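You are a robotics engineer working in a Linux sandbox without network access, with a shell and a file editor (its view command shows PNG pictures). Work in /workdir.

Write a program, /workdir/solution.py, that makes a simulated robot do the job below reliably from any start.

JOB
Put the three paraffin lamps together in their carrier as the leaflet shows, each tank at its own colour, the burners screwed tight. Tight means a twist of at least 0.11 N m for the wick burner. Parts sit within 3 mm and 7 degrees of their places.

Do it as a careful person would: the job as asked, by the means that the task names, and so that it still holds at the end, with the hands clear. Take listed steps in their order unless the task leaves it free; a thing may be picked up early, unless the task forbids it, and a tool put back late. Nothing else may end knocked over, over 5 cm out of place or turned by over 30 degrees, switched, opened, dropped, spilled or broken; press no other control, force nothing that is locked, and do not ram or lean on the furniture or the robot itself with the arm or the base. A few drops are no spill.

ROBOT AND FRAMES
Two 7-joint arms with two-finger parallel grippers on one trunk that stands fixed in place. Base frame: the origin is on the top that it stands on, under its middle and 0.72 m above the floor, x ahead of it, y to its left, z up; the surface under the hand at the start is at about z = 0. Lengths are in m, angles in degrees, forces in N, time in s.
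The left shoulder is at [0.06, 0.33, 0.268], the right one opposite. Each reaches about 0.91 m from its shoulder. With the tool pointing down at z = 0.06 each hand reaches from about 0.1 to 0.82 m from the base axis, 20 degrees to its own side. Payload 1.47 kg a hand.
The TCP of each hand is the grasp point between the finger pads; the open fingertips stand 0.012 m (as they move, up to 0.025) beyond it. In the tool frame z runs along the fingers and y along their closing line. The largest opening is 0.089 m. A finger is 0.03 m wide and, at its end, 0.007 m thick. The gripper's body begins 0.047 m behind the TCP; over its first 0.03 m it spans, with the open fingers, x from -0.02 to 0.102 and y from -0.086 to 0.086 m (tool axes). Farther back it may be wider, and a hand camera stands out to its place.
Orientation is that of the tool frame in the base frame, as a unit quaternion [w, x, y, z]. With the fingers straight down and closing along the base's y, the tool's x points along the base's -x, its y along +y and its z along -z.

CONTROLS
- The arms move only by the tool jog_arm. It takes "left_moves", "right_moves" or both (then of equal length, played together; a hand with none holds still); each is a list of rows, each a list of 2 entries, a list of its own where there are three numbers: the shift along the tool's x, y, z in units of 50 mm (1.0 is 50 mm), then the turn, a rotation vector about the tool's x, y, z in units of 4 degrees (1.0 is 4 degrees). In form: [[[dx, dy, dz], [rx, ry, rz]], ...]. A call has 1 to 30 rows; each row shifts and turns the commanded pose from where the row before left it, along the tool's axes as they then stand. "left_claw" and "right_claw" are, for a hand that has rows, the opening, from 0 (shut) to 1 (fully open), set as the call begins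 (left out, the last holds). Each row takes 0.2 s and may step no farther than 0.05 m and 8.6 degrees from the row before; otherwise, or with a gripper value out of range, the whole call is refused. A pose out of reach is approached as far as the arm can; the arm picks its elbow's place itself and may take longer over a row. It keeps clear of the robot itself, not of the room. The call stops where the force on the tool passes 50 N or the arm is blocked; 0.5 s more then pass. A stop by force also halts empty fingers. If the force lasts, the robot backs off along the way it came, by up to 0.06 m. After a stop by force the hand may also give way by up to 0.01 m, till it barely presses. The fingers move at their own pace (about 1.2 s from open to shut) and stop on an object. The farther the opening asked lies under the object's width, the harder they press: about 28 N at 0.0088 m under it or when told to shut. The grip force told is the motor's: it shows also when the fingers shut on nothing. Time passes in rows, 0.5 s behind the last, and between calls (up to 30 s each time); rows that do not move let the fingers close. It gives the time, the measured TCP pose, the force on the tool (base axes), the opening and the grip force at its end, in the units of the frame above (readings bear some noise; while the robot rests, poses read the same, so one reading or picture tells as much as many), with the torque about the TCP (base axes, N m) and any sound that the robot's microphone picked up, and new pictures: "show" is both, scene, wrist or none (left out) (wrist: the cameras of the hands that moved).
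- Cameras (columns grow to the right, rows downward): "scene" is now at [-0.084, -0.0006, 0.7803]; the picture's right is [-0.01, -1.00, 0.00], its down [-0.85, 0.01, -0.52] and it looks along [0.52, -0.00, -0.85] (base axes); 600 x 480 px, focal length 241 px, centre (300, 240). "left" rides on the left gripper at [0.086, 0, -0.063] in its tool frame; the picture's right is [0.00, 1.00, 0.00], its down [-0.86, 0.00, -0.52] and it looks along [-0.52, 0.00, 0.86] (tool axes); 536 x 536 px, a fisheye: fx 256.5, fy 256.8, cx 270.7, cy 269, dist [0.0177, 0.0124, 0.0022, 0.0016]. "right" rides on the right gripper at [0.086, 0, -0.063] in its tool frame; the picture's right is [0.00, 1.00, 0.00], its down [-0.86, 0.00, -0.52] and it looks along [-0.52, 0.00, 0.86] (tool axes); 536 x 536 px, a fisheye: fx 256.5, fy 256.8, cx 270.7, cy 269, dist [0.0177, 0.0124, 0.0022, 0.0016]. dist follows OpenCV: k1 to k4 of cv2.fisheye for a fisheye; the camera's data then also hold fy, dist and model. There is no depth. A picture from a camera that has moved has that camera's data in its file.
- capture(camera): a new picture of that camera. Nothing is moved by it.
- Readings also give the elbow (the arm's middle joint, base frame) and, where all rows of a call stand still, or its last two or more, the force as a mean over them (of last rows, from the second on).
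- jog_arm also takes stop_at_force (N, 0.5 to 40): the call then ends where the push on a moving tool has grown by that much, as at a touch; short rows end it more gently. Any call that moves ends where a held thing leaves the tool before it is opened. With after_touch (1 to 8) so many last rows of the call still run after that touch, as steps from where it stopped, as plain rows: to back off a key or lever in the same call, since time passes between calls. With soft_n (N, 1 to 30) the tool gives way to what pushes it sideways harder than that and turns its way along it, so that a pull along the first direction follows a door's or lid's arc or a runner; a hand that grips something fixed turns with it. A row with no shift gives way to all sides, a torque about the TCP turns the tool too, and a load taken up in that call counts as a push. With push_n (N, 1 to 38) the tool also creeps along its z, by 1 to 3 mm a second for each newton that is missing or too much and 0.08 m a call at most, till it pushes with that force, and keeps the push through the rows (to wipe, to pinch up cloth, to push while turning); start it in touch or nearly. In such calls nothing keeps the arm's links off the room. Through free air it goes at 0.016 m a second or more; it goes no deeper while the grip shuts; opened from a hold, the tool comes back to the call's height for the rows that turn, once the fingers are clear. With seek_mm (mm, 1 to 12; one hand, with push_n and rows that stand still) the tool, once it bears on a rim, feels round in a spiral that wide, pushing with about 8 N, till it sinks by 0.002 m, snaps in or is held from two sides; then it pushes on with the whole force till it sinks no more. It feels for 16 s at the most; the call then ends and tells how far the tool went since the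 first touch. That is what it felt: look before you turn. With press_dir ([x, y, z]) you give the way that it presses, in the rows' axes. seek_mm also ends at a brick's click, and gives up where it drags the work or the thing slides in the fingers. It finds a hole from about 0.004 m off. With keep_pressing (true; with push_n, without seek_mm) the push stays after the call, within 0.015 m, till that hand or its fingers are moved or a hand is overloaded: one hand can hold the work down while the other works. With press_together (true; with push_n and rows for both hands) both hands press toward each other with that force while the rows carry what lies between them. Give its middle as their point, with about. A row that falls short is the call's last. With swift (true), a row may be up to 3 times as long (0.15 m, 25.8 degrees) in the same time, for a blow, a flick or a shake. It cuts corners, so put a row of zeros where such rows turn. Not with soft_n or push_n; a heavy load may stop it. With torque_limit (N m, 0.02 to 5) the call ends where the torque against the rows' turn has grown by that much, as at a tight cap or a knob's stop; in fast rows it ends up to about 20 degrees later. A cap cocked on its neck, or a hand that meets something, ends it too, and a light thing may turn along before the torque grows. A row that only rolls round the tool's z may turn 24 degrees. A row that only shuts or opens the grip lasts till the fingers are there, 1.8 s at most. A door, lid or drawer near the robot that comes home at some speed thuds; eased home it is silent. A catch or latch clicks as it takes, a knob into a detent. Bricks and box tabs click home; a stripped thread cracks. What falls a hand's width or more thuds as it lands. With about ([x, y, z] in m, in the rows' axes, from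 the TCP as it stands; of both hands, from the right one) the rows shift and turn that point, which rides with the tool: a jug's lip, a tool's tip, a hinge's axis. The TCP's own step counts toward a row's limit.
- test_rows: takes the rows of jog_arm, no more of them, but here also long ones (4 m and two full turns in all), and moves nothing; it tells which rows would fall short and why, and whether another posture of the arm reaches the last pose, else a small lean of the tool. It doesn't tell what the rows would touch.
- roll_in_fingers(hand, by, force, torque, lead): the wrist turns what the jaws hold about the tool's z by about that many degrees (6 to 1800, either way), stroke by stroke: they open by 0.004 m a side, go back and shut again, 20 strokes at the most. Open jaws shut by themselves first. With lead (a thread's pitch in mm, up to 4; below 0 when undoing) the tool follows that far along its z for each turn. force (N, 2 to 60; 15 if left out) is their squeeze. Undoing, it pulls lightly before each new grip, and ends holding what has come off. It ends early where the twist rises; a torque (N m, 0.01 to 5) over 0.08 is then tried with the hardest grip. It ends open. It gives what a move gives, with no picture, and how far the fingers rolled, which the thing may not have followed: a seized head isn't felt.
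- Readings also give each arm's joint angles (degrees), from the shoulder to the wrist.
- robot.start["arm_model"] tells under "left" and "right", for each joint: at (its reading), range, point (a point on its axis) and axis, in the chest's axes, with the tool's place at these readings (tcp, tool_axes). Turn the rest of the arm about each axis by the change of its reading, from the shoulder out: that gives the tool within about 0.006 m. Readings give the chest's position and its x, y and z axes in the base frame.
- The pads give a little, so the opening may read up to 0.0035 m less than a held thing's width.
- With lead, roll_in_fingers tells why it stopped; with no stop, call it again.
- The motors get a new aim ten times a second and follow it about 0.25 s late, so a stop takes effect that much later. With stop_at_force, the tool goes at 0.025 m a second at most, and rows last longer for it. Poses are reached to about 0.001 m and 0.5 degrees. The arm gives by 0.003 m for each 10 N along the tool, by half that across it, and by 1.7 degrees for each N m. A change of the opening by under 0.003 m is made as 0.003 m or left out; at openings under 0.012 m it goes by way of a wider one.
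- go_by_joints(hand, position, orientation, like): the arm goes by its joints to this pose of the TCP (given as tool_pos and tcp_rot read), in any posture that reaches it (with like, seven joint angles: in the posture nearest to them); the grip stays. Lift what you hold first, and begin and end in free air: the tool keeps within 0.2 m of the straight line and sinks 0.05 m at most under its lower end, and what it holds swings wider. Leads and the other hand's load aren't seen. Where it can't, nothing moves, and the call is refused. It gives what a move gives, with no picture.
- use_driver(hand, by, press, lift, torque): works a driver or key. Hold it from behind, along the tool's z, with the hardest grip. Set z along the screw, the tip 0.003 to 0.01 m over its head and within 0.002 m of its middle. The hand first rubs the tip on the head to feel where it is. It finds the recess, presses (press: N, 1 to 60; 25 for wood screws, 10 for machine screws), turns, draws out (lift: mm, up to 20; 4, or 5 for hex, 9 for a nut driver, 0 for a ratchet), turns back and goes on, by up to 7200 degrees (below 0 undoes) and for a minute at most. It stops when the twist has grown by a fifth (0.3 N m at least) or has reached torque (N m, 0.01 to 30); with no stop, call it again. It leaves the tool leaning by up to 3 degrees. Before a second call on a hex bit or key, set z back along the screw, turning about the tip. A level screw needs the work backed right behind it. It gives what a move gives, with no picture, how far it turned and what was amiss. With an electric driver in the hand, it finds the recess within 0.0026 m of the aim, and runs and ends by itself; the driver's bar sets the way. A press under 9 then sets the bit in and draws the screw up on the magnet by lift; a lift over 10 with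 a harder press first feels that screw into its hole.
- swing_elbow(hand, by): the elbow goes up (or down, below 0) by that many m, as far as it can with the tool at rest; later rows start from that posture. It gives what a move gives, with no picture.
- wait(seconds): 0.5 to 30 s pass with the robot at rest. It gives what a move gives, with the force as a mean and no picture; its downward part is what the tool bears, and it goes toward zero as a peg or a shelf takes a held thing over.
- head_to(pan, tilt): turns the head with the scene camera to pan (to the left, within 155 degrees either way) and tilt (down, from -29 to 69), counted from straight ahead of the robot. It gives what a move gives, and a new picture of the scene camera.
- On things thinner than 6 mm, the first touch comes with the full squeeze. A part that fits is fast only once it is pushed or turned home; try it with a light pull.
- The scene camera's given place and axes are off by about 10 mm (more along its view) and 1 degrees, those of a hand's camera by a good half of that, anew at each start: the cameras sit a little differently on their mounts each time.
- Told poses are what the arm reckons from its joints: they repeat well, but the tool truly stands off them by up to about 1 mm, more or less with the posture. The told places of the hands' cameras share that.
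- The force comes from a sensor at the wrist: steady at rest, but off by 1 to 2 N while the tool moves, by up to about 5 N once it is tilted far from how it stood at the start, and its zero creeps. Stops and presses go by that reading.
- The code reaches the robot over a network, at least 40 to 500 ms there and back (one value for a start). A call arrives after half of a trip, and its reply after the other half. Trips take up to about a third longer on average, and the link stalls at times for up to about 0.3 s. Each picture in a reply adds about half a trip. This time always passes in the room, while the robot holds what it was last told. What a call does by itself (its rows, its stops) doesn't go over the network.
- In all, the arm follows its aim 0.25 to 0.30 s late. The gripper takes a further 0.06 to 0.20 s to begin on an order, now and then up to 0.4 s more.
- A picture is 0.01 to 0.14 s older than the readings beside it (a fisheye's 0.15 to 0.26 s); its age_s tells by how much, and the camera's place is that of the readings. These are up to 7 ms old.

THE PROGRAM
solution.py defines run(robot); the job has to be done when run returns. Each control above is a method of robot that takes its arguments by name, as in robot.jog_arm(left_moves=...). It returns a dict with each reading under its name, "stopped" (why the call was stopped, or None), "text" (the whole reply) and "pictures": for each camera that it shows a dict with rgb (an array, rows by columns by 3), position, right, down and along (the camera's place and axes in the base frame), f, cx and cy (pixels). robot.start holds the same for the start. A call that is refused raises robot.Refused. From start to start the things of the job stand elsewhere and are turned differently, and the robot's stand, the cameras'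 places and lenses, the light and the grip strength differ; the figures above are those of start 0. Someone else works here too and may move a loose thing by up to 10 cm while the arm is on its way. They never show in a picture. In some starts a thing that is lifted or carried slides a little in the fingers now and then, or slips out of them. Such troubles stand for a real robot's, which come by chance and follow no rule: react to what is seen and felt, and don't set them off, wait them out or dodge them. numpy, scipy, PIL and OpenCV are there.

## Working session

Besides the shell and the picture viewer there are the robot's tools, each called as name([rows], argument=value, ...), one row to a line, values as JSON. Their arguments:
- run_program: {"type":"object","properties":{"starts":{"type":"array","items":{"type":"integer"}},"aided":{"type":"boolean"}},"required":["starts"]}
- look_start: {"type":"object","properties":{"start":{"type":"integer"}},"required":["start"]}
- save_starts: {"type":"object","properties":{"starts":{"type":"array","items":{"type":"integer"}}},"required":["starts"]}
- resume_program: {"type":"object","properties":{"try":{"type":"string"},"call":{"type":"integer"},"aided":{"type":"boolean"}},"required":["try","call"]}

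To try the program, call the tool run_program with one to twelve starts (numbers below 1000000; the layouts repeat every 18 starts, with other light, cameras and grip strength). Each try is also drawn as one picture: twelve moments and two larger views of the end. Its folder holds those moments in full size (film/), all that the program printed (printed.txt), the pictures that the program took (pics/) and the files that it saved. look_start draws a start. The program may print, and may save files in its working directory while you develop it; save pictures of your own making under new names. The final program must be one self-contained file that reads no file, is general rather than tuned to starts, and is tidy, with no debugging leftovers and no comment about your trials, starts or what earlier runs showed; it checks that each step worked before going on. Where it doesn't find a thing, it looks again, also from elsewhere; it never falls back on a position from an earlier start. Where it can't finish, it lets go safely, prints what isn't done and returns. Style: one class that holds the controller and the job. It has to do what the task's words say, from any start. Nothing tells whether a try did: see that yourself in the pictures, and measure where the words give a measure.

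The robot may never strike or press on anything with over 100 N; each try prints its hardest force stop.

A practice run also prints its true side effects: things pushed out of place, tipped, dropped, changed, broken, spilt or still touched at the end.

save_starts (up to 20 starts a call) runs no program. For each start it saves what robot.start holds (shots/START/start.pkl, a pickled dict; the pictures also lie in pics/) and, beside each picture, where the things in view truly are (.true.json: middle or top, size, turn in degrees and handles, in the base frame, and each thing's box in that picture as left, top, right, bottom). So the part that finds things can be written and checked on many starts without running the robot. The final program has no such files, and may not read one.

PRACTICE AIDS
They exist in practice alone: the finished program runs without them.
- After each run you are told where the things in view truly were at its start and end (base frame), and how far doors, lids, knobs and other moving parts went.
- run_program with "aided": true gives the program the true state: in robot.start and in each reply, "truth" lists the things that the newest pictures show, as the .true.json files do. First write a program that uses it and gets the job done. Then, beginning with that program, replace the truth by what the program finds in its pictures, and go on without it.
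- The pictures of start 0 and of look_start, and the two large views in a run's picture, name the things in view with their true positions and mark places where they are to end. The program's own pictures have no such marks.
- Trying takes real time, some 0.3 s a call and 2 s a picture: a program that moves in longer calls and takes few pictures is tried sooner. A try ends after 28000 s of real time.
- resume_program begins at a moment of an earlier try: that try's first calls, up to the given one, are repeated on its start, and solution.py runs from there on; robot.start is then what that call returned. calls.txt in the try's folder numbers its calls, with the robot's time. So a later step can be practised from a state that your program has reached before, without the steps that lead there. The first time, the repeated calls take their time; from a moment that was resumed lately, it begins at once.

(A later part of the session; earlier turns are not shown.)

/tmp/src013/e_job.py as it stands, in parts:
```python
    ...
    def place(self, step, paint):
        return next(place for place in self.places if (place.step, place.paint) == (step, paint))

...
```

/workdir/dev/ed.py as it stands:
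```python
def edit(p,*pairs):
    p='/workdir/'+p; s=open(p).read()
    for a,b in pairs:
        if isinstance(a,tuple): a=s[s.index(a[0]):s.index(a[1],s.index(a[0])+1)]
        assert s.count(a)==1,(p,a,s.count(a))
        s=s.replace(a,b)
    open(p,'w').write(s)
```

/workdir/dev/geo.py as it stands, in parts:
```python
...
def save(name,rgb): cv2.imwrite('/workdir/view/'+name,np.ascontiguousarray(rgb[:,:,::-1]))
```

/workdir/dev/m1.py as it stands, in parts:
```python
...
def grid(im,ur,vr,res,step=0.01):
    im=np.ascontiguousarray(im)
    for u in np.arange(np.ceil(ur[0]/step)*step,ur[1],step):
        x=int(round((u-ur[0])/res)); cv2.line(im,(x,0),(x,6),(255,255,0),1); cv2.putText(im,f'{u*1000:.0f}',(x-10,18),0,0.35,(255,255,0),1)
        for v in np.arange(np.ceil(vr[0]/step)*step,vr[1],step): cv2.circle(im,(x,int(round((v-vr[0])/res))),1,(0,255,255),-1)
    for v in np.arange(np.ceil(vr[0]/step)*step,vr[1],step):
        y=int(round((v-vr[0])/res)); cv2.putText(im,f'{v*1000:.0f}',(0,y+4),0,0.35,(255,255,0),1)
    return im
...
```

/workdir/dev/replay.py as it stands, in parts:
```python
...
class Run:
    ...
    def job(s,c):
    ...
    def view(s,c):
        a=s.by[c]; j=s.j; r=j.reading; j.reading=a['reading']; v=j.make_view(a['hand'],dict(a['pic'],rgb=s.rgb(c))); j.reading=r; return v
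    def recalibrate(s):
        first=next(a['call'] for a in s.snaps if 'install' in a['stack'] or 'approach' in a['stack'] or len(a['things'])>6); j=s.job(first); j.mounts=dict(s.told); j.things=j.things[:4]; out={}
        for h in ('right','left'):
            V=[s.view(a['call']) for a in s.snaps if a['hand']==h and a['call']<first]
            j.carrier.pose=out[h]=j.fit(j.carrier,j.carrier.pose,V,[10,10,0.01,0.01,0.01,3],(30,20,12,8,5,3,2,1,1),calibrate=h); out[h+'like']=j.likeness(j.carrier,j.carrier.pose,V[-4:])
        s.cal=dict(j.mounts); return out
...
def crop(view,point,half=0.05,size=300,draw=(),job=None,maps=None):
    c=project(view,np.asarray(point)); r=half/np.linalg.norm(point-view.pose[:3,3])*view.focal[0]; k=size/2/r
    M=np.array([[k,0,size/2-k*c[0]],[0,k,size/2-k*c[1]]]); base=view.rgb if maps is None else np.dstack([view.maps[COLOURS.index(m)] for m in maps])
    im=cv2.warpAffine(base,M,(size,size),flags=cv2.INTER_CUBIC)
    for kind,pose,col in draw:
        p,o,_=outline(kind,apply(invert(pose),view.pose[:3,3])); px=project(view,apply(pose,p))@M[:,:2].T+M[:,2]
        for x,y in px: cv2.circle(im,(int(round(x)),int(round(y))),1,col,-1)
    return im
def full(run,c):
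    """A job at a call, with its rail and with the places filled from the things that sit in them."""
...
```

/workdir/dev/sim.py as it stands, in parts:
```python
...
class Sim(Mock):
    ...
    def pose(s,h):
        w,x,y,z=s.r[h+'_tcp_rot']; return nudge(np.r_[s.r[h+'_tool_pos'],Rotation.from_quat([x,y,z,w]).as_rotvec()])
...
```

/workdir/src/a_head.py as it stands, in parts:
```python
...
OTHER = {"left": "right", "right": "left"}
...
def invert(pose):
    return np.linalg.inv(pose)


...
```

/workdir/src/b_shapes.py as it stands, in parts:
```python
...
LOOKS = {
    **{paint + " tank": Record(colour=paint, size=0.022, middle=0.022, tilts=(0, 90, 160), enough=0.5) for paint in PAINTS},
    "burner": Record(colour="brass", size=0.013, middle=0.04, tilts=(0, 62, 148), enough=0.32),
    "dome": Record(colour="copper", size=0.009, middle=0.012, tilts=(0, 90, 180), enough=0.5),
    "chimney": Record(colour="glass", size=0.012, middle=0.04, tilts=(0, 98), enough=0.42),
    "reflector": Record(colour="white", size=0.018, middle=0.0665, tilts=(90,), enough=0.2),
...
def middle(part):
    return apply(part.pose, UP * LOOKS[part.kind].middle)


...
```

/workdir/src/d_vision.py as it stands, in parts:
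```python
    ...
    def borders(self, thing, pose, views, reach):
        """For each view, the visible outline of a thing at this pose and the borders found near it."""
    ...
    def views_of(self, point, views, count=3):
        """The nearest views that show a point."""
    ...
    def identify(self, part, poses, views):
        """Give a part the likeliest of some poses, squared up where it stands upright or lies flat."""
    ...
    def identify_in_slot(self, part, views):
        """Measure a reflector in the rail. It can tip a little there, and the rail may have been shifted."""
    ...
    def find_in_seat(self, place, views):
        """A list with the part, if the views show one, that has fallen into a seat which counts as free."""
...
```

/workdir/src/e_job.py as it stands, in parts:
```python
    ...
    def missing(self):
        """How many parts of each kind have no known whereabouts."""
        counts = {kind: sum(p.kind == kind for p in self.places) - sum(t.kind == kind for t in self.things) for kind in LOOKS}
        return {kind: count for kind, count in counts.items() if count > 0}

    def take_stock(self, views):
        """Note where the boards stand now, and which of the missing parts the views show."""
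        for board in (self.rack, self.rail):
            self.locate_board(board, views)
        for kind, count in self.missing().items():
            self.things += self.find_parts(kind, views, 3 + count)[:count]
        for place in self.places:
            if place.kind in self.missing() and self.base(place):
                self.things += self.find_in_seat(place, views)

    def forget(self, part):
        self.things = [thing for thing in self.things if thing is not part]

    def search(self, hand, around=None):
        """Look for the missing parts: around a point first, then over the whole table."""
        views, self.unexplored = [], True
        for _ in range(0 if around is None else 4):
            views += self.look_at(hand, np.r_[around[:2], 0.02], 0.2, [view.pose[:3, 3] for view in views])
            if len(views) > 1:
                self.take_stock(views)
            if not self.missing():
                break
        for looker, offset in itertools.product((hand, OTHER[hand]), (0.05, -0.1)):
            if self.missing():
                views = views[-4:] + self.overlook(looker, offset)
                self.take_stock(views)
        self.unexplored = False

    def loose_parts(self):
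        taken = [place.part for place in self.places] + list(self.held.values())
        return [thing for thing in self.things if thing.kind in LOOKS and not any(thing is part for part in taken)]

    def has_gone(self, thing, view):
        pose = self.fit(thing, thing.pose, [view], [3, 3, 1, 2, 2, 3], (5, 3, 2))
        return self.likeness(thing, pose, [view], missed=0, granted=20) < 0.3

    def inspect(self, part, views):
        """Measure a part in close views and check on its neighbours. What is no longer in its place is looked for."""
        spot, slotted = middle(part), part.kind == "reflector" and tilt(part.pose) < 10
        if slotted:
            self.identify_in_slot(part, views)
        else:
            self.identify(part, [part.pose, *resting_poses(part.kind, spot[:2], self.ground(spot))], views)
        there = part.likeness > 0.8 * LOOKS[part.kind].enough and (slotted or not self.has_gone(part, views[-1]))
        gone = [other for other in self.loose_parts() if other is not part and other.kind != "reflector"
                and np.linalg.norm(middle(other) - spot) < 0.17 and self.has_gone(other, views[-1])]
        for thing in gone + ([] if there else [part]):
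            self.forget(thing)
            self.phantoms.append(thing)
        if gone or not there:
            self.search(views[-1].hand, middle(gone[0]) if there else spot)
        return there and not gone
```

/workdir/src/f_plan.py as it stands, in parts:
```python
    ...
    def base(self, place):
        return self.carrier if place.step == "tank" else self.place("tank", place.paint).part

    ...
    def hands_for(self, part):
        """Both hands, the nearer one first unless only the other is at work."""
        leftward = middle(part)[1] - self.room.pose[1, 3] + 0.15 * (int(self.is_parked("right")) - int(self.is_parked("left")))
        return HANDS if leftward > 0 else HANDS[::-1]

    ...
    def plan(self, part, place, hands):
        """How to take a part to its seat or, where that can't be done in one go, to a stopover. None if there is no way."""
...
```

```bash
cd /workdir; export OMP_NUM_THREADS=1 OPENBLAS_NUM_THREADS=1; cat > /tmp/s1.py <<'EOF'
exec(open('/workdir/dev/replay.py').read())
import itertools
def groups(R,word):
    out=[];cur=[]
    for a in R.snaps:
        if word in a['stack']:
            if cur and a['call']-cur[-1]>12: out.append(cur);cur=[]
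            cur.append(a['call'])
        elif cur: out.append(cur);cur=[]
    return out+[cur]*bool(cur)
for name in ['020_start116','020_start113','018_start103','018_start78','018_start79','018_start89','018_start84','020_start119']:
    R=Run(name); R.job(R.snaps[0]['call']); 
    try: R.recalibrate()
    except Exception as e: print('nocal',e)
    for g in groups(R,'search')[:2]:
        for n in sorted({2,min(4,len(g))}):
            j=full(R,g[0]); V=[R.view(c) for c in g[:n]]
            out=[]
            for p in j.places:
                if j.base(p) and not p.part:
                    seat=j.seat(p); part=Record(kind=p.kind,pose=seat,tries=0); close=j.views_of(middle(part),V)
                    part=j.identify_in_slot(part,close) if p.kind=='reflector' else j.identify(part,[seat],close)
                    out.append('%s%s %.2f%s'%(p.paint[0],p.step[:2],part.likeness,'!' if j.find_in_seat(p,V) else ''))
            print(name,g[:n],j.missing(),' '.join(out),flush=True)
EOF
python3 /tmp/s1.py
```

```text
020_start116 [205, 207] {'dome': 1} gdo 0.58! bdo 0.23 rre 0.28! gre 0.16 bre 0.19 rch 0.18 gch 0.21 bch 0.22
020_start116 [205, 207, 210, 213] {'dome': 1} gdo 0.65! bdo 0.18 rre 0.21! gre 0.19 bre 0.15 rch 0.29 gch 0.17 bch 0.31
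020_start116 [1167] {'dome': 1} bdo 0.18 rre 0.00 gre 0.39! bre 0.43! rch 0.00 gch 0.13 bch 0.18
020_start116 [1167] {'dome': 1} bdo 0.18 rre 0.00 gre 0.39! bre 0.43! rch 0.00 gch 0.13 bch 0.18
020_start113 [223, 226] {'dome': 1} bdo 0.00 rre 0.17 gre 0.10 bre 0.14 rch 0.31 gch 0.17 bch 0.28
018_start103 [232, 235] {'dome': 1} bdo 0.00 rre 0.00 gre 0.30! bre 0.00 rch 0.22 gch 0.00 bch 0.00
018_start78 [105, 108] {'red tank': 1} rta 0.13 gbu 0.01 bbu 0.14 gdo 0.00 bdo 0.33 gre 0.05 bre 0.15 gch 0.12 bch 0.09
018_start78 [253, 256] {'dome': 1} bdo 0.00 rre 0.28! gre 0.00 bre 0.00 rch 0.00 gch 0.00 bch 0.00
018_start79 [97, 99] {'red tank': 1} rta 0.01 gbu 0.09 bbu 0.02 gdo 0.28 bdo 0.14 gre 0.21! bre 0.17 gch 0.12 bch 0.13
018_start79 [345, 348] {'chimney': 1} gch 0.00 bch 0.00
018_start89 [78, 80] {'green tank': 1} rta 0.08 gta 0.08 bbu 0.14 bdo 0.30 bre 0.17 bch 0.13
018_start89 [420, 423] {'chimney': 1} bch 0.10
018_start84 [67, 70] {'blue tank': 1} rta 0.04 gta 0.08 bta 0.02
018_start84 [94, 97] {'burner': 1} rta 0.15 gta 0.12 bbu 0.01 bdo 0.00 bre 0.01 bch 0.15
020_start119 [98, 100] {'green tank': 1} gta 0.04 rbu 0.01 bbu 0.00 rdo 0.00 bdo 0.00 rre 0.22! bre 0.00 rch 0.11 bch 0.00
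```

```bash
cd /workdir; export OMP_NUM_THREADS=1 OPENBLAS_NUM_THREADS=1; cat > /tmp/s2.py <<'EOF'
exec(open('/workdir/dev/replay.py').read())
ims=[]
for name,cs in [('018_start79',[345,348]),('018_start89',[420,423]),('020_start116',[205,207]),('020_start116',[1167]),('018_start103',[232,235])]:
    R=Run(name); R.job(R.snaps[0]['call']); R.recalibrate()
    j=full(R,cs[0]); V=[R.view(c) for c in cs]; out=[]
    for p in j.places:
        if p.step in('reflector','chimney') and j.base(p):
            seat=j.seat(p); part=p.part or Record(kind=p.kind,pose=seat,tries=0); close=j.views_of(middle(part),V); part.pose=seat
            part=j.identify_in_slot(part,close) if p.kind=='reflector' else j.identify(part,[seat],close)
            n=sum(len(b[1]) for b in j.borders(part,part.pose,close,0.002))
            out.append('%s%s %s %.2f n%d'%(p.paint[0],p.step[:2],'IN' if p.part else '--',part.likeness,n))
    print(name,cs,'; '.join(out))
    for v in V: ims.append(crop(v,j.carrier.pose[:3,3]+[0,0,0.06],0.17,400))
save('a.png',grid(ims,3))
EOF
python3 /tmp/s2.py; grep -h SLOT runs/020*/log.txt | awk '{print int($2*10)/10}' | sort | uniq -c
```

```text
018_start79 [345, 348] rre IN 0.48 n72; gre IN 0.57 n72; bre IN 0.52 n43; rch IN 0.00 n0; gch -- 0.00 n0; bch -- 0.00 n0
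018_start89 [420, 423] rre IN 0.25 n72; gre IN 0.34 n72; bre IN 0.34 n76; rch IN 0.32 n134; gch IN 0.47 n127; bch -- 0.10 n133
020_start116 [205, 207] rre -- 0.28 n143; gre -- 0.16 n127; bre -- 0.19 n129; rch -- 0.18 n362; gch -- 0.21 n397; bch -- 0.22 n328
020_start116 [1167] rre -- 0.00 n0; gre -- 0.39 n68; bre -- 0.43 n80; rch -- 0.00 n0; gch -- 0.13 n183; bch -- 0.18 n184
018_start103 [232, 235] rre -- 0.00 n0; gre -- 0.30 n75; bre -- 0.00 n0; rch -- 0.22 n114; gch -- 0.00 n0; bch -- 0.00 n0
      2 0.2
      7 0.3
     22 0.4
```

View /workdir/view/a.png

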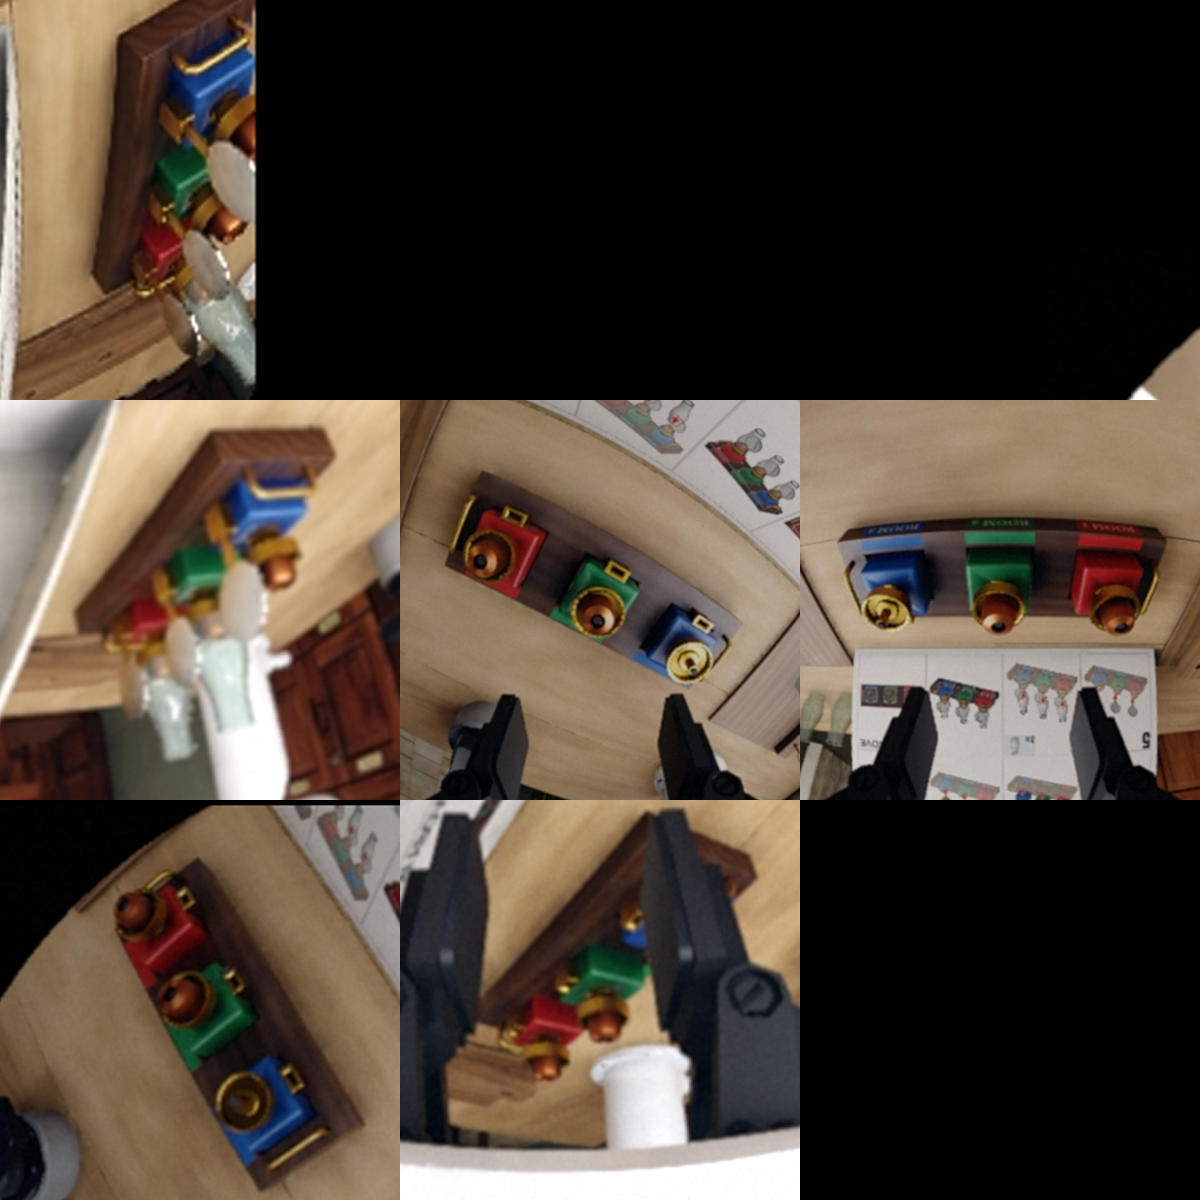

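```bash
cd /workdir; export OMP_NUM_THREADS=1 OPENBLAS_NUM_THREADS=1; cat > /tmp/e2.py <<'EOF'
exec(open('dev/ed.py').read())
edit('src/e_job.py',
("""        for place in self.places:
            if place.kind in self.missing() and self.base(place):
                self.things += self.find_in_seat(place, views)
""",""),
('''"""Look for the missing parts: around a point first, then over the whole table."""''',
 '''"""Look for the missing parts: around a point, in a seat below it, and then over the whole table."""'''),
("""        for looker, offset in itertools.product((hand, OTHER[hand]), (0.05, -0.1)):
""","""        for place in self.places:
            if views and place.kind in self.missing() and self.base(place):
                if np.linalg.norm(self.seat(place)[:2, 3] - around[:2]) < 0.045:
                    self.things += self.find_in_seat(place, views)
        for looker, offset in itertools.product((hand, OTHER[hand]), (0.05, -0.1)):
"""),
('''        """Measure a part in close views and check on its neighbours. What is no longer in its place is looked for."""
''','''        """Measure a part in close views and check on its neighbours. What is no longer in its place is looked for.

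        An upright reflector shows too little to be sure of, so it also counts as gone after two tries in vain.
        """
'''),
("""        there = part.likeness > 0.8 * LOOKS[part.kind].enough and (slotted or not self.has_gone(part, views[-1]))
""","""        there = part.likeness > 0.8 * LOOKS[part.kind].enough
        there = there and (part.tries < 3 if slotted else not self.has_gone(part, views[-1]))
"""))
EOF
python3 /tmp/e2.py; awk 'length>132{print FILENAME": "FNR": "length}' src/*.py; python3 -m pyflakes <(cat src/[a-z]_*.py) 2>/dev/null | head; (python3 dev/sim.py 19 "{}" > /tmp/sim19.txt 2>&1 &) ; python3 dev/sim.py 26 "{8:'drop',3:'slide',11:'move'}" > /tmp/sim26.txt 2>&1; sleep 20; cat /tmp/sim19.txt /tmp/sim26.txt
```

```text
 survey {} [np.float64(1.2), np.float64(0.7)]
  blue blue tank OK 4;  green green tank OK 4;  red red tank OK 4;  blue burner OK 3;  green burner OK 3;  red burner OK 3;  red dome -- 4;  red dome -- 3;  red dome -- 3;  red dome OK 4;  green dome OK 4;  blue dome OK 4;  red reflector OK 3;  green reflector OK 3;  blue reflector OK 3;  red chimney OK 4;  green chimney OK 4;  blue chimney OK 4;The three lamps are put together.
seated 15 calls 378 pics 91 cpu 132
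 survey {} [np.float64(1.4), np.float64(0.8)]
  blue blue tank OK 4;  green green tank OK 4;   EVENT slide red tank
  red red tank OK 4;  blue burner OK 3;  green burner OK 3;  red burner OK 3;  red dome OK 4;  green dome -- 3;  green dome OK 4;   EVENT move dome
     now at [ 0.5468 -0.4958  0.    ] 0
 SEARCH {'dome': 1} -> {}
  blue dome -- 4;  blue dome OK 4;  red reflector OK 3;  green reflector OK 3;  blue reflector OK 3;  red chimney OK 4;  green chimney OK 4;  blue chimney OK 4;The three lamps are put together.
seated 15 calls 361 pics 89 cpu 138
```

```bash
cd /workdir; export OMP_NUM_THREADS=1 OPENBLAS_NUM_THREADS=1; ls runs | grep -E '^(017|018|020)' | tr '\n' ' '; cat > /tmp/p2.py <<'EOF'
exec(open('/workdir/dev/replay.py').read())
import time
seen=set()
for d in sorted(glob.glob('/workdir/runs/020_*')+glob.glob('/workdir/runs/018_*')+glob.glob('/workdir/runs/017_*'),reverse=True):
    name=os.path.basename(d); n=int(name.split('start')[1])%18
    if n in seen or n%2!=int(sys.argv[1]): continue
    try:
        R=Run(name); c=next(a['call'] for a in R.snaps if a['hand']=='right' and 'approach' in a['stack'] and sum(t['kind']=='burner' and t['pose'][2,3]>0.025 for t in a['things'])==3); j=full(R,c)
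    except Exception as e: continue
    seen.add(n); out=[]
    for p in j.loose_parts():
        if p.kind=='dome':
            pl=j.plan(p,j.place('dome','green'),j.hands_for(p))
            out.append('%s %s'%(middle(p)[:2].round(2),pl and '%s p%d c%.0f %s a%.0f'%(pl.hand[0],pl.pitch,pl.cost,'ok' if pl.final else 'STOP',1e3*(invert(pl.grip)[:3,:3]@np.array(pl.way.middle)+invert(pl.grip)[:3,3])[0])))
    print(n,name,' | '.join(out),flush=True)
EOF
python3 /tmp/p2.py 0 > /tmp/o0.txt & python3 /tmp/p2.py 1 > /tmp/o1.txt; wait; echo; cat /tmp/o0.txt /tmp/o1.txt | sort -n
```

```text
017_start44 017_start57 017_start60 017_start61 017_start62 017_start64 017_start66 017_start69 017_start71 017_start77 017_start81 017_start85 018_start103 018_start72 018_start73 018_start75 018_start78 018_start79 018_start82 018_start84 018_start87 018_start88 018_start89 018_start99 020_start108 020_start110 020_start112 020_start113 020_start115 020_start116 020_start117 020_start119 020_start122 020_start123 020_start124 020_start125 
0 020_start108 [ 0.31 -0.48] r p0 c5 ok a0 | [ 0.19 -0.51] r p0 c9 ok a0 | [ 0.43 -0.49] r p0 c5 ok a0
1 018_start73 [ 0.16 -0.46] r p-20 c7 STOP a0 | [ 0.6  -0.29] r p-10 c5 STOP a0 | [ 0.17 -0.36] r p-30 c8 STOP a0
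2 020_start110 [ 0.24 -0.41] r p-10 c6 STOP a0 | [ 0.32 -0.13] r p0 c5 ok a0
3 018_start75 [ 0.46 -0.33] r p0 c5 ok a0 | [ 0.34 -0.07] r p0 c5 ok a0
4 020_start112 [ 0.57 -0.3 ] r p0 c5 ok a0 | [ 0.19 -0.54] r p-20 c7 STOP a-0
5 020_start113 [ 0.52 -0.22] r p0 c5 ok a0 | [ 0.2  -0.21] l p0 c9 ok a0 | [ 0.29 -0.08] r p0 c5 ok a0
6 018_start78 [ 0.47 -0.6 ] r p0 c5 ok a0 | [ 0.2  -0.64] r p-20 c6 STOP a0
7 020_start115 [ 0.36 -0.58] r p0 c5 ok a0 | [ 0.44 -0.4 ] r p0 c5 ok a0 | [ 0.39 -0.28] r p0 c5 ok a0
8 020_start116 [ 0.2  -0.55] r p0 c6 ok a0 | [ 0.13 -0.46] r p-20 c7 STOP a-0 | [ 0.34 -0.28] r p0 c5 ok a0
9 020_start117 [ 0.2  -0.41] r p-20 c9 STOP a0 | [ 0.56 -0.39] r p0 c4 ok a0
10 018_start82 [ 0.32 -0.48] r p0 c6 ok a0 | [ 0.57 -0.24] r p-10 c6 STOP a0
11 020_start119 [ 0.45 -0.52] r p0 c5 ok a0 | [ 0.37 -0.57] r p0 c8 ok a0 | [ 0.41 -0.31] r p0 c5 ok a0
12 018_start84 [ 0.18 -0.4 ] r p30 c8 STOP a0 | [ 0.36 -0.23] r p0 c5 ok a0 | [ 0.27 -0.14] r p0 c6 ok a0
13 018_start103 [ 0.26 -0.1 ] r p0 c5 ok a0 | [ 0.44 -0.14] r p-10 c6 STOP a0 | [ 0.35 -0.07] r p0 c5 ok a0
14 020_start122 [ 0.37 -0.56] r p0 c6 ok a0 | [ 0.18 -0.39] r p-20 c8 STOP a0 | [ 0.57 -0.36] r p0 c5 ok a0
15 020_start123 [ 0.4  -0.71] r p0 c7 ok a0 | [ 0.14 -0.59] r p0 c6 ok a0 | [ 0.36 -0.43] r p0 c5 ok a0
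16 020_start124 [ 0.51 -0.37] r p0 c5 ok a0 | [ 0.32 -0.42] r p-10 c13 STOP a-10
17 020_start125 [ 0.18 -0.45] r p-20 c6 STOP a-0 | [ 0.29 -0.35] r p0 c7 ok a0 | [ 0.41 -0.29] r p0 c5 ok a0
```

```bash
cd /workdir; cp -r src /tmp/src021; cat src/[a-z]_*.py dev/t_job.py > solution.py; python3 -c "import ast;ast.parse(open('solution.py').read())"
```

```text
(no output)
```

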